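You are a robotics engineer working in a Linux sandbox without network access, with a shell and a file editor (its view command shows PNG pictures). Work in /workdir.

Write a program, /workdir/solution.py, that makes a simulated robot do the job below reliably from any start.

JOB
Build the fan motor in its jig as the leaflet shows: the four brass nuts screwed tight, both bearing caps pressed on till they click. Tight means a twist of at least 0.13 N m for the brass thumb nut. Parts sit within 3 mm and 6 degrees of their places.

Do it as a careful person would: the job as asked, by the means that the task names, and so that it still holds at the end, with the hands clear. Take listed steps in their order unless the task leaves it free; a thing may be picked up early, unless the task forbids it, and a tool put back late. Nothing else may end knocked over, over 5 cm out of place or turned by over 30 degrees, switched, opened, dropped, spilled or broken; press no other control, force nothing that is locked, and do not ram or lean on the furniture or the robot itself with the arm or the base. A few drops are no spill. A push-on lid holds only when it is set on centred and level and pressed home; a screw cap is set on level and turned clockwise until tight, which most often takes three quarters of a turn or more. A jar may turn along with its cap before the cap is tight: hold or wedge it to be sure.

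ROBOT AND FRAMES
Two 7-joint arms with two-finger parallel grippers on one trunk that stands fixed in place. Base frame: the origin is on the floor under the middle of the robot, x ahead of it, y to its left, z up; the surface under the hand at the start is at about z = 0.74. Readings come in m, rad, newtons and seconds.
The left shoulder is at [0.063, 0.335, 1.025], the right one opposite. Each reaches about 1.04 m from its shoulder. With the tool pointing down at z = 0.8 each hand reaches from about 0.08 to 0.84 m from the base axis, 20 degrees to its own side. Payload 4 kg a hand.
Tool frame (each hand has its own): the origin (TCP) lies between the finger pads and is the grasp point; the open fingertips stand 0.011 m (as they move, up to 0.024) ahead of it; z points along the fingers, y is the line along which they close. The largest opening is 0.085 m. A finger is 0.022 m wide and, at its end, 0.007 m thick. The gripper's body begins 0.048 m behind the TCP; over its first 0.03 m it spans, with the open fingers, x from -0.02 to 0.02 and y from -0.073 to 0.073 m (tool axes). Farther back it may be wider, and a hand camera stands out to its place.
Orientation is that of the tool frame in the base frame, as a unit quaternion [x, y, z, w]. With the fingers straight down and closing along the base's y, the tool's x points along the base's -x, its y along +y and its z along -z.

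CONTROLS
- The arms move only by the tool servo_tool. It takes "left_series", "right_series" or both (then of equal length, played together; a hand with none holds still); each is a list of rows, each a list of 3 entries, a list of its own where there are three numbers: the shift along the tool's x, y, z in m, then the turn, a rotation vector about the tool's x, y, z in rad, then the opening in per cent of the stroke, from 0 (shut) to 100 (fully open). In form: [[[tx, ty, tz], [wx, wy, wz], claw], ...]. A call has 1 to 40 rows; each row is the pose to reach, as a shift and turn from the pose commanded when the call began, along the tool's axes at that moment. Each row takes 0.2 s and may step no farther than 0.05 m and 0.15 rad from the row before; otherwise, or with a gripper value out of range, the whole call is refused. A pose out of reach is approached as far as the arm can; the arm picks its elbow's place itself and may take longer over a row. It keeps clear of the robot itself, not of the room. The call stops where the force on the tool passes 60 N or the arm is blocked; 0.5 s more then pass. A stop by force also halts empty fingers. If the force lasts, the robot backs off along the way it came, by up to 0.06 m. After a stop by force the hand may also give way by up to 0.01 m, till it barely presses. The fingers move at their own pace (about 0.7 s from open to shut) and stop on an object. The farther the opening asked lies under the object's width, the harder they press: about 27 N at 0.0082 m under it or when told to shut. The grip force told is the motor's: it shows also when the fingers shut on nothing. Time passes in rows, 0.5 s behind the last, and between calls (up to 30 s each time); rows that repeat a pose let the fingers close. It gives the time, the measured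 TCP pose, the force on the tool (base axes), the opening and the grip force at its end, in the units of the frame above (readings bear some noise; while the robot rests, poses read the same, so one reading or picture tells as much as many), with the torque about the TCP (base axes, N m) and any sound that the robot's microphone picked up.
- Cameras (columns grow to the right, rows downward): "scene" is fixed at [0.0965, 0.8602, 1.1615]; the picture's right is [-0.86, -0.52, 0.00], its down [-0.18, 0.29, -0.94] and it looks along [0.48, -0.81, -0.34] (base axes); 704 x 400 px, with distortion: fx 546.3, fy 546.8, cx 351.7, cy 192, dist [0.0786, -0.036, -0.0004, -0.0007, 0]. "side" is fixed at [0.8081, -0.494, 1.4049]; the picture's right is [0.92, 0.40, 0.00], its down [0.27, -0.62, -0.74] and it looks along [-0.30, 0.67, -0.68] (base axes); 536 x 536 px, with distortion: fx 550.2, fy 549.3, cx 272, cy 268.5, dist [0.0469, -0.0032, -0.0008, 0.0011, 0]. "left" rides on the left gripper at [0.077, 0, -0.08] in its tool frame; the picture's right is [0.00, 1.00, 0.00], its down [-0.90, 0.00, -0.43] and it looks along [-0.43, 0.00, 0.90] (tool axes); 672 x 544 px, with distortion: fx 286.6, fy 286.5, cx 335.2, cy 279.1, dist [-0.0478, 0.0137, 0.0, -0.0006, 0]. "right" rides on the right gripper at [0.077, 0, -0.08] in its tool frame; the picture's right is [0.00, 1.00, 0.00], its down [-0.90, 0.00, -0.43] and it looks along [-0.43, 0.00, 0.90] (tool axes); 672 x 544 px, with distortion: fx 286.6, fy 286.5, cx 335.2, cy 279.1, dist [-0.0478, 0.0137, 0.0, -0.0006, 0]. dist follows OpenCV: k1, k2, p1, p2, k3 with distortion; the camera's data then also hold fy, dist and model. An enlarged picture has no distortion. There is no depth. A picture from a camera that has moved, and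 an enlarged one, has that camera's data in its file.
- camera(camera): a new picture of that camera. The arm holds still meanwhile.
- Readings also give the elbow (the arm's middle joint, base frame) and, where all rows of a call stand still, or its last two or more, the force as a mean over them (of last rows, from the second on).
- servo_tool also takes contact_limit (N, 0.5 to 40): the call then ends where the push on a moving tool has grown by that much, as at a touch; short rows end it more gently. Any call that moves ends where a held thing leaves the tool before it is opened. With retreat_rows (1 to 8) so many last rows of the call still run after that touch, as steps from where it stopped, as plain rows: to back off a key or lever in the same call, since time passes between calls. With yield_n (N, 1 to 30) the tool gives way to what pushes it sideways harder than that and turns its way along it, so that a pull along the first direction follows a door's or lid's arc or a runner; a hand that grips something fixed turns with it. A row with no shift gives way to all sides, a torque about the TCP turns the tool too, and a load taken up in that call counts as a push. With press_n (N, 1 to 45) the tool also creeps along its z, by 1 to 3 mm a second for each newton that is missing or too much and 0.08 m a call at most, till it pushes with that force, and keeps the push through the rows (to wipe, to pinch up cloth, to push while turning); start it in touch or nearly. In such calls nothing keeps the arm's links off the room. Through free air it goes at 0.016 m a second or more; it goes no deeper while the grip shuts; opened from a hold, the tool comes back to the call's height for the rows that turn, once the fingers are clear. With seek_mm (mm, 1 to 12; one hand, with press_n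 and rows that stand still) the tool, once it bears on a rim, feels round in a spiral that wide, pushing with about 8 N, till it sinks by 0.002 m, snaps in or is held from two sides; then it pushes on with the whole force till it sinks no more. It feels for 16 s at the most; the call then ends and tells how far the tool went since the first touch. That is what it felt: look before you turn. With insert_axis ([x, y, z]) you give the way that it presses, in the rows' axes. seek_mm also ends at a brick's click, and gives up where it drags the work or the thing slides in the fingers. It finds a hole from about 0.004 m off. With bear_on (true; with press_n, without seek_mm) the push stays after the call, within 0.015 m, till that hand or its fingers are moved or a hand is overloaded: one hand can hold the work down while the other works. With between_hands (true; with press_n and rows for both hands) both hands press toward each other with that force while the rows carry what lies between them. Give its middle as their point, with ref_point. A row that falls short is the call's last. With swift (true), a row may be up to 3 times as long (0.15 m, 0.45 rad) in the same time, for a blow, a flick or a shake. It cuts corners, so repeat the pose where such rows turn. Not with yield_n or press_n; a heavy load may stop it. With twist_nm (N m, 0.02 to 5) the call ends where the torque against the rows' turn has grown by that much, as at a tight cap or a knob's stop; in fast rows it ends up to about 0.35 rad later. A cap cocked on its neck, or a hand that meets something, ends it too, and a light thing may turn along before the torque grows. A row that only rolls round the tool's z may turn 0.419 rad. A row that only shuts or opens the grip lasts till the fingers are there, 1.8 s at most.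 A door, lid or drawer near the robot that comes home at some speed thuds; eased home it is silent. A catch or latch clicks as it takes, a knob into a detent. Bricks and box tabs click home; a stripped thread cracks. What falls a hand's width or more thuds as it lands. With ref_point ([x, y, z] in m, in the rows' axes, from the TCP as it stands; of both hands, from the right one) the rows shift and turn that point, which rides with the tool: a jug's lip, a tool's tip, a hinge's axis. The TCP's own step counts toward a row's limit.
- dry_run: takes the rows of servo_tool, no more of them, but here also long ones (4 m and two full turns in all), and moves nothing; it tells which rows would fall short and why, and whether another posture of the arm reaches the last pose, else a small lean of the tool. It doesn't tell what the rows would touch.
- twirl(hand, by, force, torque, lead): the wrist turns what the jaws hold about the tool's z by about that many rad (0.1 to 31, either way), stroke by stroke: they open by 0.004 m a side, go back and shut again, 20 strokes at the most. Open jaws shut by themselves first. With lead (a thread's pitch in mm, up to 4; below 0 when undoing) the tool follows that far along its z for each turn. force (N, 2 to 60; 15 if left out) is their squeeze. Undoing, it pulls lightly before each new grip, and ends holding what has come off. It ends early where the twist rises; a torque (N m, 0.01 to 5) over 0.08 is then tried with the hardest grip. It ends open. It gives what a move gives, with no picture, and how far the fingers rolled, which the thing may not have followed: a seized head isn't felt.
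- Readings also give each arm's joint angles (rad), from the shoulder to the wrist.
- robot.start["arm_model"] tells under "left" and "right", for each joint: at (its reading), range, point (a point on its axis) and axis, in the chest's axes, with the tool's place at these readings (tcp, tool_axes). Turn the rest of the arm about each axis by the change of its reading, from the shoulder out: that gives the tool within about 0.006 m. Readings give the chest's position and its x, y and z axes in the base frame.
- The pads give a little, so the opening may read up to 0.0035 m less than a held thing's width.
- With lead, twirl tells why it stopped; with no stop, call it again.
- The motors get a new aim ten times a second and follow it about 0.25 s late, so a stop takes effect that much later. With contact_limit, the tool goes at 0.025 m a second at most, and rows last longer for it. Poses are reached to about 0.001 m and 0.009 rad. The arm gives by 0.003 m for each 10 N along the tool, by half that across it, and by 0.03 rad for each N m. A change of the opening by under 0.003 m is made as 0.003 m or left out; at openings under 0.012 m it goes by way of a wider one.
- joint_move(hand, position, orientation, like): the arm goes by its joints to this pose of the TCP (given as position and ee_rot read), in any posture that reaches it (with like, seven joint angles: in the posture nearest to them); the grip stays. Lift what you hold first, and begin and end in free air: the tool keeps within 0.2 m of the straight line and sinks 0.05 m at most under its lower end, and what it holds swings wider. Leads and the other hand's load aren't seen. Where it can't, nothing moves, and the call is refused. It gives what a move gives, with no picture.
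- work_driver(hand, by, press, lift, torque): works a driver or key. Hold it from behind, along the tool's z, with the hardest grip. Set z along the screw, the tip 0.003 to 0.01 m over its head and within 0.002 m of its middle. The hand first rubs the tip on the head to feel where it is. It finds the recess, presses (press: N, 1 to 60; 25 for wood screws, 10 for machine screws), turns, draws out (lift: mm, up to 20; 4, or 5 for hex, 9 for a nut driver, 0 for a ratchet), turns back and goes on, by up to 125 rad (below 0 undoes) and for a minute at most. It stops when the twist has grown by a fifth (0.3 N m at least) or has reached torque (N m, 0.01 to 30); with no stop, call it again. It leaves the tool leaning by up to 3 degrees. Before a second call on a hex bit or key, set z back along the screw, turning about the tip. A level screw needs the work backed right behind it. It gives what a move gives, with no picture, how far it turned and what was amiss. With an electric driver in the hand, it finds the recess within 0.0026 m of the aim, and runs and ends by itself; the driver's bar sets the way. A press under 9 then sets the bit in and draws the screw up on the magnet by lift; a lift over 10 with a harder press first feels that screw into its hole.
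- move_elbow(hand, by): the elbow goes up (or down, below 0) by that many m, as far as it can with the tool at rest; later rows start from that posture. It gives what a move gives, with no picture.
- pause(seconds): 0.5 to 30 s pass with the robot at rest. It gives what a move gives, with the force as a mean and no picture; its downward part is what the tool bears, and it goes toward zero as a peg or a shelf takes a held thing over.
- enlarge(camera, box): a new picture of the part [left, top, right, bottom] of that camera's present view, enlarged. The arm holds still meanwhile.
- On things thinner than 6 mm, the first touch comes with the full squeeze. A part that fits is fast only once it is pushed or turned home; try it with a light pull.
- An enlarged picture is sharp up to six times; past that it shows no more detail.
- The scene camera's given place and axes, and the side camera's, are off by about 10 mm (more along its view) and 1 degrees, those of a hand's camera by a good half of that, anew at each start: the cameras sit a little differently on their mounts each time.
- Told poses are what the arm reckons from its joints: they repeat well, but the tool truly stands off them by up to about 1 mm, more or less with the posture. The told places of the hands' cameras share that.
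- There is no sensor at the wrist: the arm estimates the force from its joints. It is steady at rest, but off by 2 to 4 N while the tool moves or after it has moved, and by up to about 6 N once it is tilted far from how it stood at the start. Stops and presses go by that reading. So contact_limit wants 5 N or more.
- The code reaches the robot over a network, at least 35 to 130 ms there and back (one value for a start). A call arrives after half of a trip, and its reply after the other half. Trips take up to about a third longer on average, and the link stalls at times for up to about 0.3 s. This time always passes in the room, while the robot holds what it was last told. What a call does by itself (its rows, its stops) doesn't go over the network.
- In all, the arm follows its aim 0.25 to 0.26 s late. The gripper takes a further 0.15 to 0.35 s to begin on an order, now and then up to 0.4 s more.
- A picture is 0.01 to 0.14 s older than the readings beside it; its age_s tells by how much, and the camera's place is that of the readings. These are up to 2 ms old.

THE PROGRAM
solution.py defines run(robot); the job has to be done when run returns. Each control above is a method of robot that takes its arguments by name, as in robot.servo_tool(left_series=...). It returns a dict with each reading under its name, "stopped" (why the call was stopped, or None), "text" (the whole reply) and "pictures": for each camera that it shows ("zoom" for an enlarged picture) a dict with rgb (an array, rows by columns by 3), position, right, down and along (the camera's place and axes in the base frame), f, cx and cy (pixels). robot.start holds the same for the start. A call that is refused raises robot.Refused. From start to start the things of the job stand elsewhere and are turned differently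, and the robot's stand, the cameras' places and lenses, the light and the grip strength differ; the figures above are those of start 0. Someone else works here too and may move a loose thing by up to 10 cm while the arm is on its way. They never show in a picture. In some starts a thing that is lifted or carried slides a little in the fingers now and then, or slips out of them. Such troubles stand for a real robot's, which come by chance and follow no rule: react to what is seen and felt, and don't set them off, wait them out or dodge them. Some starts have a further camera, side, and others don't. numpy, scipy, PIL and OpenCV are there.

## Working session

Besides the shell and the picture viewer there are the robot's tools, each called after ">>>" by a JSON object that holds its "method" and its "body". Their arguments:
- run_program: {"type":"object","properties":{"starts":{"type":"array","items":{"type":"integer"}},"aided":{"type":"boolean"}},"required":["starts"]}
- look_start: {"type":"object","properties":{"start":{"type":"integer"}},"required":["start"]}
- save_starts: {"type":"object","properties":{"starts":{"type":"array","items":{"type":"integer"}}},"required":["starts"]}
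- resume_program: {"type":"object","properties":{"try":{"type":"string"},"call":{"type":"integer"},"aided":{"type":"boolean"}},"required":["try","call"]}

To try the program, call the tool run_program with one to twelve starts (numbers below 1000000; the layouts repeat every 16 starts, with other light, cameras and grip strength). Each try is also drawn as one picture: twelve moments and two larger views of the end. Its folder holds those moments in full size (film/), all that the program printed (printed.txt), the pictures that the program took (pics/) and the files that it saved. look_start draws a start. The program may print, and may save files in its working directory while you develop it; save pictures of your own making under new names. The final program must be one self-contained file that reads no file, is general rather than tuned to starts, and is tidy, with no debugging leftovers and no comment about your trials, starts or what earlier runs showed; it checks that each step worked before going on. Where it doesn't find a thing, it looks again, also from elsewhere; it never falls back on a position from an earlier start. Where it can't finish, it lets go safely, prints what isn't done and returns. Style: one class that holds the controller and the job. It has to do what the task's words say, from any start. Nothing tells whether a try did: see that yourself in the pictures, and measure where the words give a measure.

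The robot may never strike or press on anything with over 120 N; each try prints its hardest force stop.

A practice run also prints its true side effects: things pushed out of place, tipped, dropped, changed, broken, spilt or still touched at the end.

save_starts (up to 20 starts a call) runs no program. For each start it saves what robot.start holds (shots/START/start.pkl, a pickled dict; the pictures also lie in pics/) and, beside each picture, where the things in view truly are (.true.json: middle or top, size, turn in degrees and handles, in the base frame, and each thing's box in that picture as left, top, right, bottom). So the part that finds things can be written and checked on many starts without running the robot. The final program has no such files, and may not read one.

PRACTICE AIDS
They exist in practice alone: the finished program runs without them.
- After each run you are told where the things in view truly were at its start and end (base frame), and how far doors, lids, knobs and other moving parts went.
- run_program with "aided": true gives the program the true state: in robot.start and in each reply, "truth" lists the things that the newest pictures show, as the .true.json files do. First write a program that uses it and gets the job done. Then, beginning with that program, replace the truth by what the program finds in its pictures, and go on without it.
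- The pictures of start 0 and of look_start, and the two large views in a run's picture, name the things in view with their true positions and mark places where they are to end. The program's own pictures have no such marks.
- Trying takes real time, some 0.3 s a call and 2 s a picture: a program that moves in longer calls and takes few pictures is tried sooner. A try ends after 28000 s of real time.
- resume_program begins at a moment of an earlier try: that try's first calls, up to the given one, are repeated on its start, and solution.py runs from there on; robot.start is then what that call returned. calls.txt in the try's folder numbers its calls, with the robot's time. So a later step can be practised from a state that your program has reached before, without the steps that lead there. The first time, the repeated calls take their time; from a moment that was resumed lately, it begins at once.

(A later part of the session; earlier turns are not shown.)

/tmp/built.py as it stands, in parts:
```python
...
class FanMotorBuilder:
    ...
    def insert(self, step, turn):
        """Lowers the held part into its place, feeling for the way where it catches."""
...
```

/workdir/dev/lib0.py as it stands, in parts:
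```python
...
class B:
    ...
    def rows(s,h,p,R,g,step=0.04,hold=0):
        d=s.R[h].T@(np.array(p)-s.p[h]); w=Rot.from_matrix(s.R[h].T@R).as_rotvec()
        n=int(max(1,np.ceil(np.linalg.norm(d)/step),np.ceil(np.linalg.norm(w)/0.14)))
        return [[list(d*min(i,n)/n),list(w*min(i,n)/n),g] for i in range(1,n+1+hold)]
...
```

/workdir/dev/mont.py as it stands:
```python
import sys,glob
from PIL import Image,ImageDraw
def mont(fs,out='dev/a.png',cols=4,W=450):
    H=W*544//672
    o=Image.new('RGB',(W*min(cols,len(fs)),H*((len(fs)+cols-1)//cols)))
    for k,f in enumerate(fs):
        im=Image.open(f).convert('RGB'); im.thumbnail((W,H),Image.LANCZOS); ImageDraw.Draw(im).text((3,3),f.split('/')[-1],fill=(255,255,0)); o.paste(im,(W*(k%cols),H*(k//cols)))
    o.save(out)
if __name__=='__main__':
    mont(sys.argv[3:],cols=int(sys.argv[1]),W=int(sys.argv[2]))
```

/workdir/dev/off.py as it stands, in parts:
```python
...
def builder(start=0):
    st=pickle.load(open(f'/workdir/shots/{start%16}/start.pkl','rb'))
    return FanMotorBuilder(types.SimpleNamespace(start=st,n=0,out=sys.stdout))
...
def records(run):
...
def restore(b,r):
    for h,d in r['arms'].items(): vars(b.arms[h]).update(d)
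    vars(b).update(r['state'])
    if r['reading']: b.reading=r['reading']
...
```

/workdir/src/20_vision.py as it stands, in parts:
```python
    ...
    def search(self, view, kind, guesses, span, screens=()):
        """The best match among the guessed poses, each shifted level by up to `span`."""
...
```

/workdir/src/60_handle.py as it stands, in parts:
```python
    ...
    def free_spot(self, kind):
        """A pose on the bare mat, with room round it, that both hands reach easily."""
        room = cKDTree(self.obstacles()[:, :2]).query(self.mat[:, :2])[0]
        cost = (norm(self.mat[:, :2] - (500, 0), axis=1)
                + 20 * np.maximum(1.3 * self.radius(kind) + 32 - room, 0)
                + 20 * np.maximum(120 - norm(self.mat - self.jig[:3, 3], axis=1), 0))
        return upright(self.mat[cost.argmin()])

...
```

>>> {"method": "run_program", "body": {"starts": [320,322,323,325,326,327,328,329], "aided": true}}

```text
start 320: the program ran to its end; ended at 762 s after 355 calls; force stops 0; side effects: none; picture: runs/033_start320/film.png
truly, at the start (base frame, m): studded end bell middle [0.603, 0.317, 0.78], turned 72.0 degrees; front end bell middle [0.664, -0.09, 0.756], turned 160.0 degrees; sleeve bearing middle [0.47, 0.419, 0.748], turned 164.0 degrees; felt oil ring middle [0.441, 0.346, 0.744], turned -23.0 degrees; sleeve bearing middle [0.408, 0.113, 0.748], turned 24.0 degrees; felt oil ring middle [0.451, 0.044, 0.744], turned 92.0 degrees; wound stator middle [0.573, 0.195, 0.758], turned -82.0 degrees; motor rotor middle [0.506, -0.168, 0.799], turned -69.0 degrees; nylon spacer middle [0.653, 0.015, 0.745], turned -45.0 degrees; thrust ring middle [0.502, 0.132, 0.744], turned 68.0 degrees; oil slinger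 middle [0.451, 0.225, 0.744], turned 56.0 degrees; blue bearing cap middle [0.655, 0.153, 0.745], turned 19.0 degrees; black bearing cap middle [0.38, 0.214, 0.745], turned -22.0 degrees; brass thumb nut middle [0.495, 0.083, 0.745], turned 37.0 degrees; brass thumb nut middle [0.637, -0.197, 0.745], turned -43.0 degrees; brass thumb nut middle [0.384, -0.124, 0.745], turned 160.0 degrees
truly, at the end (base frame, m): studded end bell middle [0.603, 0.317, 0.78], turned 72.0 degrees; front end bell middle [0.664, -0.09, 0.756], turned 160.0 degrees; sleeve bearing middle [0.677, 0.036, 0.748], turned 11.0 degrees; felt oil ring middle [0.441, 0.346, 0.744], turned -23.0 degrees; sleeve bearing middle [0.408, 0.113, 0.748], turned 24.0 degrees; felt oil ring middle [0.451, 0.044, 0.744], turned 92.0 degrees; wound stator middle [0.81, -0.093, 0.778], turned -141.0 degrees; motor rotor middle [0.464, -0.083, 0.766], turned -113.0 degrees; nylon spacer middle [0.653, 0.015, 0.745], turned -45.0 degrees; thrust ring middle [0.46, -0.18, 0.744], turned -54.0 degrees; oil slinger middle [0.451, 0.225, 0.744], turned 56.0 degrees; blue bearing cap middle [0.655, 0.153, 0.745], turned 19.0 degrees; black bearing cap middle [0.38, 0.214, 0.745], turned -22.0 degrees; brass thumb nut middle [0.495, 0.083, 0.745], turned 37.0 degrees; brass thumb nut middle [0.637, -0.197, 0.745], turned -43.0 degrees; brass thumb nut middle [0.384, -0.124, 0.745], turned 160.0 degrees

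start 322: the program ran to its end; ended at 639 s after 305 calls; force stops 0; side effects: mo rotor on the floor; picture: runs/033_start322/film.png
truly, at the start (base frame, m): studded end bell middle [0.723, 0.159, 0.78], turned 132.0 degrees; front end bell middle [0.71, -0.133, 0.756], turned 172.0 degrees; sleeve bearing middle [0.466, -0.097, 0.748], turned 96.0 degrees; felt oil ring middle [0.562, 0.104, 0.744], turned -94.0 degrees; sleeve bearing middle [0.488, 0.181, 0.748], turned -83.0 degrees; felt oil ring middle [0.617, -0.296, 0.744], turned 60.0 degrees; wound stator middle [0.455, 0.247, 0.758], turned -3.0 degrees; motor rotor middle [0.484, 0.125, 0.799], turned 16.0 degrees; nylon spacer middle [0.546, -0.034, 0.745], turned -73.0 degrees; thrust ring middle [0.623, 0.077, 0.744], turned 176.0 degrees; oil slinger middle [0.541, 0.198, 0.744], turned -2.0 degrees; blue bearing cap middle [0.586, 0.19, 0.745], turned -104.0 degrees; black bearing cap middle [0.519, 0.015, 0.745], turned 87.0 degrees; brass thumb nut middle [0.487, -0.177, 0.745], turned 109.0 degrees; brass thumb nut middle [0.592, -0.109, 0.745], turned 170.0 degrees; brass thumb nut middle [0.763, -0.015, 0.745], turned -8.0 degrees
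truly, at the end (base frame, m): studded end bell middle [0.723, 0.159, 0.78], turned 132.0 degrees; front end bell middle [0.714, -0.171, 0.756], turned 90.0 degrees; sleeve bearing middle [0.466, -0.097, 0.748], turned 96.0 degrees; felt oil ring middle [0.562, 0.104, 0.744], turned -94.0 degrees; sleeve bearing middle [0.488, 0.181, 0.748], turned -83.0 degrees; felt oil ring middle [0.617, -0.296, 0.744], turned 60.0 degrees; wound stator middle [0.436, 0.325, 0.758], turned -3.0 degrees; motor rotor middle [0.756, -0.302, 0.022], turned -167.0 degrees; nylon spacer middle [0.455, 0.094, 0.745], turned 90.0 degrees; thrust ring middle [0.623, 0.077, 0.744], turned 176.0 degrees; oil slinger middle [0.541, 0.198, 0.744], turned -2.0 degrees; blue bearing cap middle [0.63, 0.236, 0.745], turned 66.0 degrees; black bearing cap middle [0.519, 0.015, 0.745], turned 87.0 degrees; brass thumb nut middle [0.448, -0.14, 0.745], turned 128.0 degrees; brass thumb nut middle [0.592, -0.109, 0.745], turned 170.0 degrees; brass thumb nut middle [0.763, -0.015, 0.745], turned -8.0 degrees

start 323: the program ran to its end; ended at 554 s after 247 calls; force stops 0; side effects: mo rotor on the floor; picture: runs/033_start323/film.png
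truly, at the start (base frame, m): studded end bell middle [0.734, 0.184, 0.78], turned 13.0 degrees; front end bell middle [0.715, -0.23, 0.756], turned 21.0 degrees; sleeve bearing middle [0.696, 0.281, 0.748], turned -141.0 degrees; felt oil ring middle [0.781, -0.001, 0.744], turned -108.0 degrees; sleeve bearing middle [0.631, 0.306, 0.748], turned 40.0 degrees; felt oil ring middle [0.488, -0.213, 0.744], turned -29.0 degrees; wound stator middle [0.605, 0.192, 0.758], turned 125.0 degrees; motor rotor middle [0.618, -0.267, 0.799], turned 161.0 degrees; nylon spacer middle [0.662, -0.054, 0.745], turned -107.0 degrees; thrust ring middle [0.457, 0.037, 0.744], turned 83.0 degrees; oil slinger middle [0.739, 0.389, 0.744], turned 154.0 degrees; blue bearing cap middle [0.591, 0.087, 0.745], turned 102.0 degrees; black bearing cap middle [0.568, -0.071, 0.745], turned 110.0 degrees; brass thumb nut middle [0.857, -0.221, 0.745], turned 31.0 degrees; brass thumb nut middle [0.556, -0.128, 0.745], turned -54.0 degrees; brass thumb nut middle [0.776, -0.06, 0.745], turned -87.0 degrees
truly, at the end (base frame, m):

start 325: the program ran to its end; ended at 476 s after 236 calls; force stops 0; side effects: none; picture: runs/033_start325/film.png
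truly, at the start (base frame, m): studded end bell middle [0.772, 0.169, 0.78], turned -26.0 degrees; front end bell middle [0.725, -0.155, 0.756], turned 165.0 degrees; sleeve bearing middle [0.612, 0.064, 0.748], turned 126.0 degrees; felt oil ring middle [0.547, -0.018, 0.744], turned -60.0 degrees; sleeve bearing middle [0.776, -0.049, 0.748], turned -27.0 degrees; felt oil ring middle [0.526, 0.076, 0.744], turned 114.0 degrees; wound stator middle [0.593, 0.21, 0.758], turned -77.0 degrees; motor rotor middle [0.623, -0.276, 0.799], turned -96.0 degrees; nylon spacer middle [0.436, 0.092, 0.745], turned -104.0 degrees; thrust ring middle [0.685, 0.282, 0.744], turned -118.0 degrees; oil slinger middle [0.519, 0.175, 0.744], turned -93.0 degrees; blue bearing cap middle [0.734, 0.326, 0.745], turned 140.0 degrees; black bearing cap middle [0.763, -0.315, 0.745], turned -163.0 degrees; brass thumb nut middle [0.546, -0.302, 0.745], turned -164.0 degrees; brass thumb nut middle [0.446, -0.053, 0.745], turned 21.0 degrees; brass thumb nut middle [0.519, -0.245, 0.745], turned 55.0 degrees
truly, at the end (base frame, m): studded end bell middle [0.74, -0.112, 0.78], turned -175.0 degrees; front end bell middle [0.469, -0.139, 0.756], turned -90.0 degrees; sleeve bearing middle [0.612, 0.064, 0.748], turned 126.0 degrees; felt oil ring middle [0.548, -0.024, 0.744], turned -56.0 degrees; sleeve bearing middle [0.776, -0.049, 0.748], turned -27.0 degrees; felt oil ring middle [0.523, 0.076, 0.744], turned 113.0 degrees; wound stator middle [0.593, 0.21, 0.758], turned -77.0 degrees; motor rotor middle [0.454, 0.241, 0.799], turned 161.0 degrees; nylon spacer middle [0.69, 0.273, 0.747], turned 118.0 degrees; thrust ring middle [0.681, 0.287, 0.744], turned -117.0 degrees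; oil slinger middle [0.519, 0.175, 0.744], turned -93.0 degrees; blue bearing cap middle [0.479, 0.158, 0.745], turned -176.0 degrees; black bearing cap middle [0.763, -0.315, 0.745], turned -163.0 degrees; brass thumb nut middle [0.546, -0.302, 0.745], turned -164.0 degrees; brass thumb nut middle [0.446, -0.053, 0.745], turned 21.0 degrees; brass thumb nut middle [0.519, -0.245, 0.745], turned 55.0 degrees

start 326: the program ran to its end; ended at 822 s after 391 calls; force stops 0; side effects: none; picture: runs/033_start326/film.png
truly, at the start (base frame, m): studded end bell middle [0.561, 0.169, 0.78], turned 11.0 degrees; front end bell middle [0.777, -0.052, 0.756], turned 50.0 degrees; sleeve bearing middle [0.589, -0.049, 0.748], turned -10.0 degrees; felt oil ring middle [0.706, 0.121, 0.744], turned 133.0 degrees; sleeve bearing middle [0.653, 0.152, 0.748], turned 83.0 degrees; felt oil ring middle [0.512, 0.052, 0.744], turned -82.0 degrees; wound stator middle [0.804, 0.314, 0.758], turned -90.0 degrees; motor rotor middle [0.582, 0.017, 0.799], turned -169.0 degrees; nylon spacer middle [0.515, 0.273, 0.745], turned 60.0 degrees; thrust ring middle [0.628, 0.269, 0.744], turned -17.0 degrees; oil slinger middle [0.719, 0.338, 0.744], turned 0.0 degrees; blue bearing cap middle [0.497, -0.18, 0.745], turned 19.0 degrees; black bearing cap middle [0.832, -0.207, 0.745], turned -100.0 degrees; brass thumb nut middle [0.532, -0.127, 0.745], turned -54.0 degrees; brass thumb nut middle [0.521, -0.025, 0.745], turned -6.0 degrees; brass thumb nut middle [0.701, -0.201, 0.745], turned -93.0 degrees
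truly, at the end (base frame, m): studded end bell middle [0.498, 0.146, 0.78], turned 90.0 degrees; front end bell middle [0.715, 0.172, 0.778], turned -165.0 degrees; sleeve bearing middle [0.589, -0.049, 0.748], turned -10.0 degrees; felt oil ring middle [0.713, 0.111, 0.744], turned 114.0 degrees; sleeve bearing middle [0.633, 0.149, 0.748], turned 89.0 degrees; felt oil ring middle [0.512, 0.052, 0.744], turned -82.0 degrees; wound stator middle [0.804, 0.314, 0.758], turned -90.0 degrees; motor rotor middle [0.677, 0.034, 0.776], turned 120.0 degrees; nylon spacer middle [0.515, 0.273, 0.745], turned 60.0 degrees; thrust ring middle [0.628, 0.269, 0.744], turned -17.0 degrees; oil slinger middle [0.744, 0.112, 0.744], turned -164.0 degrees; blue bearing cap middle [0.497, -0.18, 0.745], turned 19.0 degrees; black bearing cap middle [0.832, -0.207, 0.745], turned -100.0 degrees; brass thumb nut middle [0.532, -0.127, 0.745], turned -54.0 degrees; brass thumb nut middle [0.521, -0.025, 0.745], turned -6.0 degrees; brass thumb nut middle [0.701, -0.201, 0.745], turned -93.0 degrees

start 327: the program ran to its end; ended at 625 s after 282 calls; force stops 0; side effects: none; picture: runs/033_start327/film.png
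truly, at the start (base frame, m): studded end bell middle [0.744, 0.1, 0.78], turned -103.0 degrees; front end bell middle [0.749, -0.363, 0.756], turned -156.0 degrees; sleeve bearing middle [0.76, -0.02, 0.748], turned 105.0 degrees; felt oil ring middle [0.674, -0.028, 0.744], turned -132.0 degrees; sleeve bearing middle [0.584, -0.151, 0.748], turned -28.0 degrees; felt oil ring middle [0.924, -0.354, 0.744], turned 160.0 degrees; wound stator middle [0.533, 0.025, 0.758], turned -159.0 degrees; motor rotor middle [0.509, -0.371, 0.799], turned -141.0 degrees; nylon spacer middle [0.817, 0.198, 0.745], turned -57.0 degrees; thrust ring middle [0.615, 0.059, 0.744], turned 26.0 degrees; oil slinger middle [0.674, 0.032, 0.744], turned 91.0 degrees; blue bearing cap middle [0.509, 0.191, 0.745], turned 65.0 degrees; black bearing cap middle [0.544, -0.224, 0.745], turned 93.0 degrees; brass thumb nut middle [0.608, -0.191, 0.745], turned 46.0 degrees; brass thumb nut middle [0.583, -0.104, 0.745], turned 143.0 degrees; brass thumb nut middle [0.715, -0.203, 0.745], turned 178.0 degrees
truly, at the end (base frame, m): studded end bell middle [0.775, 0.123, 0.78], turned -1.0 degrees; front end bell middle [0.53, -0.057, 0.756], turned -162.0 degrees; sleeve bearing middle [0.76, -0.02, 0.748], turned 105.0 degrees; felt oil ring middle [0.674, -0.028, 0.744], turned -132.0 degrees; sleeve bearing middle [0.584, -0.151, 0.748], turned -28.0 degrees; felt oil ring middle [0.924, -0.354, 0.744], turned 160.0 degrees; wound stator middle [0.533, 0.025, 0.758], turned -159.0 degrees; motor rotor middle [0.601, 0.153, 0.799], turned -139.0 degrees; nylon spacer middle [0.769, -0.25, 0.745], turned -42.0 degrees; thrust ring middle [0.594, 0.046, 0.744], turned 56.0 degrees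; oil slinger middle [0.674, 0.032, 0.744], turned 91.0 degrees; blue bearing cap middle [0.509, 0.191, 0.745], turned 65.0 degrees; black bearing cap middle [0.634, -0.309, 0.782], turned -73.0 degrees; brass thumb nut middle [0.608, -0.191, 0.745], turned 46.0 degrees; brass thumb nut middle [0.583, -0.104, 0.745], turned 143.0 degrees; brass thumb nut middle [0.715, -0.203, 0.745], turned 178.0 degrees

start 328: the program ran to its end; ended at 1029 s after 419 calls; force stops 0; side effects: none; picture: runs/033_start328/film.png
truly, at the start (base frame, m): studded end bell middle [0.624, 0.043, 0.78], turned -116.0 degrees; front end bell middle [0.605, -0.181, 0.756], turned 105.0 degrees; sleeve bearing middle [0.378, 0.153, 0.748], turned 99.0 degrees; felt oil ring middle [0.5, 0.233, 0.744], turned 27.0 degrees; sleeve bearing middle [0.424, -0.071, 0.748], turned -98.0 degrees; felt oil ring middle [0.402, -0.147, 0.744], turned -69.0 degrees; wound stator middle [0.509, 0.154, 0.758], turned 11.0 degrees; motor rotor middle [0.61, -0.381, 0.799], turned -40.0 degrees; nylon spacer middle [0.403, 0.28, 0.745], turned 166.0 degrees; thrust ring middle [0.55, 0.251, 0.744], turned 100.0 degrees; oil slinger middle [0.447, 0.029, 0.744], turned -66.0 degrees; blue bearing cap middle [0.309, 0.073, 0.745], turned 128.0 degrees; black bearing cap middle [0.345, -0.116, 0.745], turned 52.0 degrees; brass thumb nut middle [0.632, -0.268, 0.745], turned -121.0 degrees; brass thumb nut middle [0.42, -0.303, 0.745], turned -91.0 degrees; brass thumb nut middle [0.393, -0.018, 0.745], turned 84.0 degrees
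truly, at the end (base frame, m): studded end bell middle [0.624, 0.05, 0.78], turned -120.0 degrees; front end bell middle [0.63, 0.174, 0.756], turned -180.0 degrees; sleeve bearing middle [0.378, 0.153, 0.748], turned 99.0 degrees; felt oil ring middle [0.5, 0.233, 0.744], turned 27.0 degrees; sleeve bearing middle [0.424, -0.071, 0.748], turned -98.0 degrees; felt oil ring middle [0.402, -0.147, 0.744], turned -69.0 degrees; wound stator middle [0.459, 0.169, 0.758], turned 7.0 degrees; motor rotor middle [0.575, -0.335, 0.761], turned -62.0 degrees; nylon spacer middle [0.403, 0.28, 0.745], turned 166.0 degrees; thrust ring middle [0.55, 0.251, 0.744], turned 100.0 degrees; oil slinger middle [0.444, 0.028, 0.744], turned -63.0 degrees; blue bearing cap middle [0.309, 0.073, 0.745], turned 128.0 degrees; black bearing cap middle [0.636, 0.038, 0.768], turned 142.0 degrees; brass thumb nut middle [0.632, -0.268, 0.745], turned -121.0 degrees; brass thumb nut middle [0.42, -0.303, 0.745], turned -91.0 degrees; brass thumb nut middle [0.391, -0.021, 0.745], turned 85.0 degrees

start 329: the program ran to its end; ended at 731 s after 325 calls; force stops 0; side effects: none; picture: runs/033_start329/film.png
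truly, at the start (base frame, m): studded end bell middle [0.732, 0.271, 0.78], turned 80.0 degrees; front end bell middle [0.597, 0.102, 0.756], turned -95.0 degrees; sleeve bearing middle [0.623, 0.267, 0.748], turned -29.0 degrees; felt oil ring middle [0.463, -0.018, 0.744], turned -146.0 degrees; sleeve bearing middle [0.497, -0.108, 0.748], turned -151.0 degrees; felt oil ring middle [0.721, 0.052, 0.744], turned 30.0 degrees; wound stator middle [0.482, 0.074, 0.758], turned -117.0 degrees; motor rotor middle [0.511, -0.288, 0.799], turned 44.0 degrees; nylon spacer middle [0.425, 0.174, 0.745], turned 126.0 degrees; thrust ring middle [0.381, -0.052, 0.744], turned 40.0 degrees; oil slinger middle [0.393, 0.264, 0.744], turned -34.0 degrees; blue bearing cap middle [0.491, 0.272, 0.745], turned -106.0 degrees; black bearing cap middle [0.642, -0.103, 0.745], turned 33.0 degrees; brass thumb nut middle [0.426, -0.072, 0.745], turned -171.0 degrees; brass thumb nut middle [0.711, -0.159, 0.745], turned 145.0 degrees; brass thumb nut middle [0.612, -0.161, 0.745], turned 89.0 degrees
truly, at the end (base frame, m): studded end bell middle [0.732, 0.271, 0.78], turned 80.0 degrees; front end bell middle [0.531, -0.188, 0.815], turned -140.0 degrees; sleeve bearing middle [0.623, 0.267, 0.748], turned -29.0 degrees; felt oil ring middle [0.463, -0.018, 0.744], turned -146.0 degrees; sleeve bearing middle [0.497, -0.108, 0.748], turned -151.0 degrees; felt oil ring middle [0.721, 0.052, 0.744], turned 30.0 degrees; wound stator middle [0.445, 0.076, 0.758], turned 179.0 degrees; motor rotor middle [0.656, -0.248, 0.799], turned -78.0 degrees; nylon spacer middle [0.558, 0.095, 0.745], turned 95.0 degrees; thrust ring middle [0.381, -0.052, 0.744], turned 40.0 degrees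; oil slinger middle [0.393, 0.264, 0.744], turned -34.0 degrees; blue bearing cap middle [0.533, 0.142, 0.755], turned 95.0 degrees; black bearing cap middle [0.642, -0.103, 0.745], turned 33.0 degrees; brass thumb nut middle [0.426, -0.072, 0.745], turned -171.0 degrees; brass thumb nut middle [0.711, -0.159, 0.745], turned 145.0 degrees; brass thumb nut middle [0.612, -0.161, 0.745], turned 89.0 degrees
```

```bash
cd /workdir; cat > dev/tum.py <<'E'
import sys,re
for run in sys.argv[1:]:
    print('\n==',run[-3:],end=''); on=False
    for l in open(run+'/log.txt'):
        l=l.replace('np.float64','').strip(); n=re.search(r'#(\d+)',l); n=n and n[1]; w=l.split(' ',1)[-1]
        if w.startswith('DROP'): print('\n #%s %s:'%(n,w[5:]),end=' '); on=True
        elif w.startswith('TRUE'):
            T=eval(w[w.index('['):w.index(' near')]); print('T#%s%s'%(n,''.join('(%d,%d,%d %d°)'%(*p,t) for p,t in T)),end=' ')
        elif w.startswith('FOUND'): print('F',end=' ')
        elif w.startswith('PICK') and '(' in w:
            a=w.split('[')[0].split(); r=eval(w[w.index('('):]); print('P[lean %s->%.2f c%s w%s room%.0f]'%(a[-2],r[1],a[-1],r[5],r[0]),end=' ')
        elif w.startswith(('TROUBLE','LOST','CRASH','RESULT failed')): print('#%s<%s>'%(n,w[:60]),end=' ')
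        elif w.startswith('RESULT ok'): print('OK',end=' ')
E
python3 dev/tum.py runs/033*
```

```text
== 320
 #66 rotor: T#81(-113,-133,22 90°) F P[lean -0.7->0.91 c5.09 w43.7 room5] #85<TROUBLE the rotor is no longer where it was seen> T#112(-113,-133,22 90°) F P[lean -0.6->0.97 c4.97 w43.7 room6] #116<TROUBLE the rotor is no longer where it was seen> T#143(-113,-133,22 90°) F P[lean -0.7->0.95 c5.07 w43.7 room5] #147<TROUBLE the rotor is no longer where it was seen> #147<RESULT failed rotor the rotor is no longer where it was seen> 
 #162 thrust ring: T#176(-119,-14,9 90°) F P[lean 0->0.00 c16.8 w7 room5] T#203(-154,-126,9 90°) F P[lean 0.6->-0.70 c8.13 w18 room6] #208<TROUBLE the fingers did not get round the thrust ring> T#236(-154,-126,9 90°) F P[lean 0.6->-0.70 c13.88 w18 room0] #241<TROUBLE the fingers did not get round the thrust ring> T#271(-154,-126,9 90°) F P[lean 0.6->-0.70 c42.93 w18 room-4] T#299(-120,-260,4 0°) F OK 
 #312 bearing: T#327(97,-44,8 0°)(-172,33,8 0°) F OK 
 #340 stator: T#355(230,-173,38 90°) #355<LOST stator> 
== 322
 #54 front bell: T#68(-46,-100,36 164°) F P[lean -0.6->0.73 c18.76 w76.0 room5] T#96(85,-157,37 90°) F P[lean -0.7->0.90 c4.76 w76.0 room5] T#122(84,-152,15 0°) F OK 
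 #137 blue cap: T#150(-117,-190,4 180°) F P[lean -0.4->1.00 c21.77 w31.0 room6] T#179(-3,255,16 90°) F P[lean -0.4->1.00 c7.43 w31.0 room5] T#209(0,256,5 0°) F OK 
 #223 rotor: T#236(126,-283,-719 90°) #236<LOST rotor> #242<RESULT failed stator the stator is no longer where it was se> 
 #259 spacer: T#274(-132,97,5 180°) F P[lean 0.2->-0.00 c2.45 w14 room6] T#304(-175,114,5 180°) F OK 
== 323
 #64 rotor: T#78(-425,-102,-720 106°) #78<LOST rotor> 
 #92 studded bell: T#105(-186,-67,40 0°) F OK 
 #120 front bell: T#133(-151,217,38 90°) F P[lean -0.7->0.87 c4.61 w76.0 room5] T#163(-152,254,16 0°) F OK 
 #177 bearing: T#190(-84,-216,9 90°)(-48,277,9 0°) F P[lean 0.7->-0.70 c6.46 w16 room6] T#218 F OK 
 #232 slinger: T#246 F OK 
== 325
 #54 front bell: T#68(-128,-80,38 90°) F P[lean -0.6->0.96 c4.58 w76.0 room5] T#94(-161,-120,16 0°) F OK 
 #107 rotor: T#121(-76,73,23 90°) F P[lean -0.7->0.91 c6.04 w8 room2] T#152(-175,260,60 0°) F OK 
 #167 studded bell: T#181(110,-93,40 0°) F OK 
 #194 spacer: T#208(61,292,8 90°) #208<LOST spacer> 
 #220 blue cap: T#235(-150,177,6 0°) F OK 
== 326
 #54 slinger: T#69(64,82,4 0°) F OK 
 #83 rotor: T#97(21,-38,38 90°) F P[lean 0.9->-0.64 c5.87 w8 room2] #105<TROUBLE the hand cannot bring the rotor there> T#136(20,-41,36 90°) F P[lean 0.9->-0.68 c7.39 w8 room1] #143<TROUBLE the hand cannot bring the rotor there> T#176(20,-43,36 90°) F P[lean 0->-0.04 c15.17 w43.7 room6] T#203(21,-43,37 90°) #203<TROUBLE not standing> #203<RESULT failed rotor not standing> 
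 #220 studded bell: T#233(57,106,49 12°) F P[lean 0->0.10 c1.29 w76.0 room5] T#263(-182,116,40 0°) F OK 
 #278 front bell: T#291(35,143,38 90°) F P[lean 0.9->-0.67 c4.31 w76.0 room5] #300<TROUBLE the hand cannot bring the front bell there> T#333(35,143,38 90°) F P[lean 0.9->-0.67 c4.31 w76.0 room5] #342<TROUBLE the hand cannot bring the front bell there> T#375(34,143,38 90°) F P[lean 0.9->-0.67 c4.31 w76.0 room5] #384<TROUBLE the hand cannot bring the front bell there> #384<RESULT failed front bell the hand cannot bring the front bel> 
== 327
 #54 rotor: T#68(-2,232,22 90°) F P[lean 0.9->-0.63 c3.75 w8 room6] #74<TROUBLE the rotor is no longer where it was seen> T#103(-2,232,22 90°) F P[lean 0.9->-0.65 c3.61 w8 room6] #109<TROUBLE the rotor is no longer where it was seen> T#138(-2,232,22 90°) F P[lean 0.9->-0.65 c3.59 w8 room6] T#167(-79,273,59 0°) F OK 
 #181 front bell: T#196(-149,62,15 0°) F OK 
 #212 spacer: T#226(90,-131,4 180°) F OK 
 #240 studded bell: T#253(95,243,40 0°) F OK 
 #268 black cap: T#282(-45,-190,41 0°) #282<LOST black cap> 
== 328
 #64 black cap: T#79(105,101,29 93°) F P[lean 0->-0.06 c19.81 w31.0 room1] T#105(106,101,28 90°) #105<TROUBLE not standing> T#132(106,101,28 90°) F P[lean 0->-0.00 c19.08 w31.0 room1] T#158(107,101,28 90°) #158<TROUBLE not standing> T#185(107,101,28 90°) F P[lean 0->-0.01 c18.85 w31.0 room1] T#211(108,101,28 90°) #211<TROUBLE not standing> #211<RESULT failed black cap not standing> 
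 #226 front bell: T#239(-102,71,17 178°) F P[lean -0.6->1.00 c17.91 w76.0 room5] T#267(101,248,38 90°) F P[lean 0.9->-0.66 c4.46 w76.0 room5] T#295(100,244,16 0°) F OK 
 #309 rotor: T#322(194,-225,21 90°) F P[lean 0->-0.01 c14.83 w8 room8] T#348(45,-265,20 90°) F P[lean -0.7->0.86 c3.46 w8 room6] #352<TROUBLE the rotor is no longer where it was seen> T#379(45,-265,20 90°) F P[lean -0.7->0.87 c3.48 w8 room6] #383<TROUBLE the rotor is no longer where it was seen> T#410(45,-265,20 90°) F P[lean -0.7->0.87 c3.49 w8 room6] #416<TROUBLE the rotor is no longer where it was seen> #416<RESULT failed rotor the rotor is no longer where it was seen> 
== 329
 #54 rotor: T#67(60,-243,20 106°) F P[lean 0.2->-0.08 c15.51 w8 room10] T#93(71,-212,21 90°) F P[lean -0.7->0.90 c4.11 w8 room6] #97<TROUBLE the rotor is no longer where it was seen> T#124(71,-212,21 90°) F P[lean 0.9->-0.69 c3.6 w8 room6] T#153(75,-228,59 0°) F OK 
 #166 front bell: T#181(-50,-168,75 90°) #181<LOST front bell> 
 #193 stator: T#207(30,148,38 90°) F P[lean 0.9->-0.69 c3.79 w76.0 room5] #214<TROUBLE the fingers did not get round the stator> T#242(29,145,38 90°) F P[lean 0.9->-0.67 c33.12 w76.0 room-1] T#270(-135,97,18 0°) F OK 
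 #284 blue cap: T#298(-47,163,15 90°) #298<LOST blue cap> 
 #311 spacer: T#325(-22,116,5 180°) #325<LOST spacer> 
```

```bash
cd /workdir; for r in runs/033*; do awk '/PICK/{k=$3" "$4} /close look/{print k, $4,$5,$6,$7}' $r/log.txt; done | sort | tr '\n' ';'; echo; python3 - <<'E'
import sys; sys.path.insert(0,'dev')
from t34 import *
for run,n in (('033_start320',208),('033_start320',241),('033_start329',214)):
    R=records('runs/'+run); r=R[n-1]; h=[k for k in r['args'] if 'series' in k][0][:-7]; rows=r['args'][h+'_series']
    print(run,n,len(rows),np.array(rows[-1][0])*1e3,r['reply']['stopped'][:40],np.array(r['reply'][h+'_position'])*1e3,np.array(R[n-2]['reply'][h+'_position'])*1e3,r['reply'][h+'_ft_force'],R[n-2]['reply'][h+'_ft_force'])
for run,n in (('033_start326',104),('033_start326',299),('033_start328',86)):
    b=builder(0); R=records('runs/'+run); restore(b,R[n]); print(run,n,b.hand,b.free_spot('stator')[:3,3],b.free_spot('nut')[:3,3],len(b.mat),b.mat.min(0),b.mat.max(0))
E
grep -h -E "#(355|208|298|325) TRUE" runs/033_start32{0,5,9}/log.txt | cut -c1-120
```

```text
bearing left [1.74, 0.5, -0.03] 0.94;black cap [-0.01, -0.01, -0.03] 0.95;black cap [-0.16, 0.28, -0.18] 0.92;black cap [0.31, 0.29, -0.22] 0.96;blue cap [0.11, -0.87, -0.05] 0.87;blue cap [0.62, -0.49, -0.06] 1.0;front bell [-0.07, -0.3, 0.09] 0.83;front bell [-0.3, -0.63, 0.15] 0.94;front bell [0.16, -0.79, 0.34] 0.83;front bell [0.19, -0.09, -0.83] 0.93;front bell [0.19, -0.59, 0.29] 0.75;front bell [0.22, 0.54, 0.52] 0.95;front bell [0.29, -1.29, 0.24] 0.8;front bell [0.52, -2.11, -0.82] 0.92;front bell [0.54, 0.53, -0.91] 0.91;rotor left [-1.37, 0.13, -0.06] 0.48;rotor left [-1.41, -0.1, -0.02] 0.71;rotor left [0.0, 0.0, 0.0] 0.0;rotor left [0.0, 0.0, 0.0] 0.0;rotor left [0.07, 0.01, 0.07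] 0.49;rotor left [0.18, 0.18, -0.19] 0.63;rotor left [2.25, 2.34, -0.52] 0.54;rotor right [-0.12, -0.04, 0.19] 0.57;rotor right [-0.12, -0.11, -0.02] 0.56;rotor right [-0.15, 0.18, -0.11] 0.67;rotor right [-0.23, 2.36, -0.31] 0.41;rotor right [-0.28, 0.11, -0.26] 0.63;rotor right [-0.4, -2.17, -0.52] 0.46;rotor right [-0.53, 1.83, -0.91] 0.47;rotor right [-1.95, -0.4, -0.45] 0.44;rotor right [-2.0, -0.29, -0.59] 0.44;rotor right [-4.54, -2.16, -0.17] 0.32;rotor right [0.0, 0.0, 0.0] 0.0;rotor right [0.0, 0.0, 0.0] 0.0;rotor right [0.0, 0.0, 0.0] 0.0;rotor right [0.0, 0.0, 0.0] 0.0;rotor right [0.0, 0.0, 0.0] 0.0;rotor right [0.0, 0.0, 0.0] 0.0;rotor right [0.0, 0.0, 0.0] 0.0;rotor right [0.06, 0.16, 0.07] 0.47;rotor right [0.27, -0.2, -0.73] 0.76;spacer left [2.26, -0.75, 0.1] 0.64;stator right [-0.21, -0.25, 0.09] 0.78;stator right [0.02, 0.14, 0.14] 0.99;studded bell [-0.05, 0.21, 0.33] 0.84;thrust ring [-0.02, -0.17, -0.03] 0.97;thrust ring [-0.03, 0.09, -0.01] 1.0;thrust ring [-0.05, 0.17, -0.0] 1.0;thrust ring [-0.12, 0.04, 0.02] 0.95;
033_start320 208 8 [-21.45  -0.14  31.02] stopped in row 6 (left hand): the force  [430.8 -31.4 789.8] [430.8 -30.9 806.2] [-1.1, 1.7, 0.1] [-0.8, 0.8, 0.2]
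033_start320 241 14 [-37.43   0.18  56.97] stopped in row 10 (left hand): the force [420.  -60.5 798.6] [420.4 -60.1 836.1] [0.6, -0.6, 0.9] [0.8, -1.2, -0.8]
033_start329 214 19 [-71.89   2.68  55.22] stopped in row 19 (right hand): the forc [607.8 125.2 786.4] [612.5 139.5 870.6] [-2.7, 1.7, -1.3] [-2.2, 0.1, -2.1]
033_start326 104 right [788.69 190.25 740.42] [560.69  18.25 740.42] 4766 [ 496.69 -265.75  740.42] [1012.69  586.25  740.42]
033_start326 299 left [ 764.69 -113.75  740.42] [516.69 -77.75 740.42] 4695 [ 492.69 -265.75  740.42] [1012.69  586.25  740.42]
033_start328 86 right [630.38 170.36 740.16] [502.38  50.36 740.16] 4214 [ 338.38 -365.64  740.16] [790.38 402.36 740.16]
761#355 TRUE stator [([230.0, -173.0, 38.0], 90)] near [195.0, -172.0]
406#208 TRUE spacer [([61.0, 292.0, 8.0], 90)] near [37.0, 80.0]
674#298 TRUE blue cap [([-47.0, 163.0, 15.0], 90)] near [-55.0, 175.0]
729#325 TRUE spacer [([-22.0, 116.0, 5.0], 180)] near [-34.0, 116.0]
```

```bash
cd /workdir; python3 - <<'E'
import sys; sys.path.insert(0,'dev')
from off import *
from mont import mont
F=[]
for run,n,k in (('320',208,[-1]),('329',214,[-1]),('320',355,[-5,-3]),('325',208,[-5]),('329',298,[-5]),('329',325,[-5]),('328',352,[-1])):
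    R=records('runs/033_start'+run); fs=[r['file'] for r in R[:n] if r['name']=='enlarge']; F+=[fs[i] for i in k]
mont(F,cols=4,W=400)
E
```

```text
(no output)
```

View /workdir/dev/a.png

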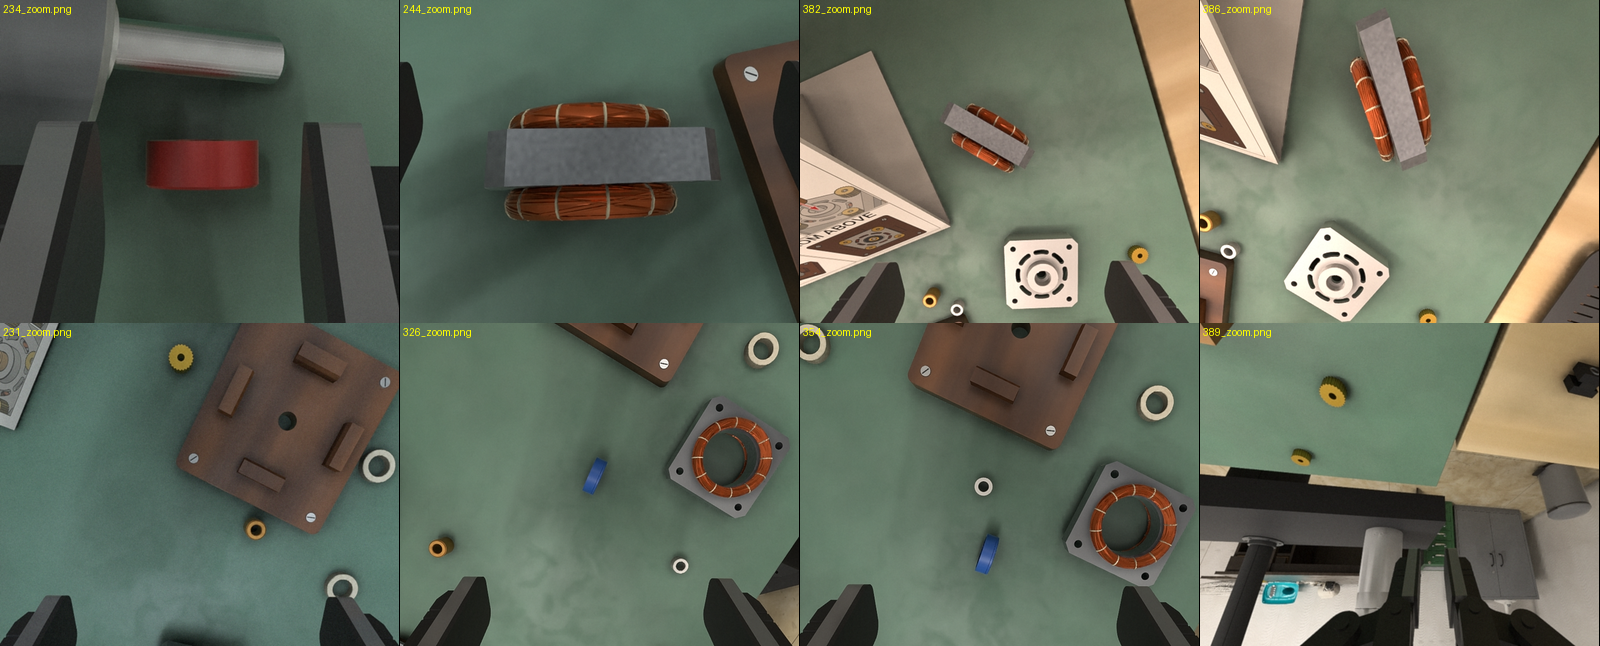

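```bash
cd /workdir; grep -E "#(298|325) .*fallen" runs/033_start329/log.txt | head -6; python3 dev/t36.py 329:325:033 -22 116 5 | head -4;  python3 dev/t36.py 329:298:033 -47 163 15 | head -4; cp dev/a.png dev/a1.png; python3 dev/t36.py 320:355:033 230 -173 38 | head -4; python3 dev/mont.py 2 800 dev/a1.png dev/a.png; grep -H "SET DOWN" runs/027*/log.txt runs/022*/log.txt | cut -c6-110
```

```text
729#325   fallen? spacer [-116.64, 1.81, 7.65] 1.69 0.48
729#325   fallen? spacer [-116.14, 1.99, 8.84] 0.61 0.47
spacer {(-22, 116, 5, 180)}
g20 [ 2.  8. -5.] mat 0.79 | [-1. -2.  1.] 18° 0.90 col [114.02   0.05   1.79] | [-0. -2.  3.] 11° 0.73 rests False
g20 [-12.   8.  -5.] mat 0.94 | [-1. -2.  1.] 18° 0.90 col [114.02   0.05   1.79] | [-0. -2.  3.] 11° 0.73 rests False
g20 [ 2. -6. -5.] mat 0.60 | [-1. -2.  1.] 18° 0.90 col [113.86   0.05   1.79] | [-0. -2.  3.] 11° 0.73 rests False
blue cap {(-47, 163, 15, 90)}
g90 [ 11.  10. -15.] mat 0.91 | [ 0. -1. -1.] 90° 0.97 col [-141.48    0.65    1.26] | [ 0. -1. -0.] 90° 0.97 rests False
g90 [ 11.  -5. -15.] mat 0.78 | [ 0. -1. -1.] 90° 0.99 col [-141.5     0.65    1.26] | [ 0. -1. -0.] 90° 0.97 rests False
g90 [ -4.  -5. -15.] mat 0.26 | [ 0. -1. -1.] 90° 0.97 col [-141.5     0.65    1.26] | [ 0. -1. -0.] 90° 0.97 rests False
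stator {(230, -173, 38, 90)}
g89 [ 23.  23. -38.] mat 0.00 | [2. 1. 2.] 90° 0.96 col [23.42  0.7   0.7 ] | [0. 1. 1.] 90° 0.85 rests True
g89 [-14.  23. -38.] mat 0.67 | [-1. -1.  2.] 90° 0.91 col [22.72  0.7   0.7 ] | [0. 0. 1.] 90° 0.84 rests True
g74 [ 23.  23. -38.] mat 0.00 | [13.  1.  7.] 78° 0.42 col [117.6    0.15   0.61] | [15.  4. -7.] 81° 0.28 rests True
027_start203/log.txt:614#288 SET DOWN nut [731.34, 78.49, 740.14]
027_start212/log.txt:236#114 SET DOWN blue cap [499.85, -0.59, 740.02]
022_start22/log.txt:505#267 SET DOWN front bell [775.61, -53.08, 739.63]
022_start26/log.txt:134#65 SET DOWN bearing [404.09, -59.79, 740.97]
022_start30/log.txt:104#47 SET DOWN nut [499.56, 0.15, 740.52]
022_start39/log.txt:134#65 SET DOWN bearing [581.56, -149.88, 740.18]
022_start39/log.txt:209#101 SET DOWN bearing [580.91, -147.56, 740.15]
022_start39/log.txt:287#137 SET DOWN bearing [580.84, -145.94, 740.16]
022_start39/log.txt:366#173 SET DOWN bearing [580.07, -143.85, 740.23]
022_start39/log.txt:548#263 SET DOWN felt ring [669.72, -28.98, 739.72]
022_start39/log.txt:643#304 SET DOWN felt ring [668.07, -28.53, 739.88]
022_start39/log.txt:737#345 SET DOWN felt ring [665.65, -27.67, 739.98]
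022_start39/log.txt:832#386 SET DOWN felt ring [663.44, -27.05, 739.88]
022_start39/log.txt:1015#460 SET DOWN felt ring [661.38, -26.25, 739.9]
```

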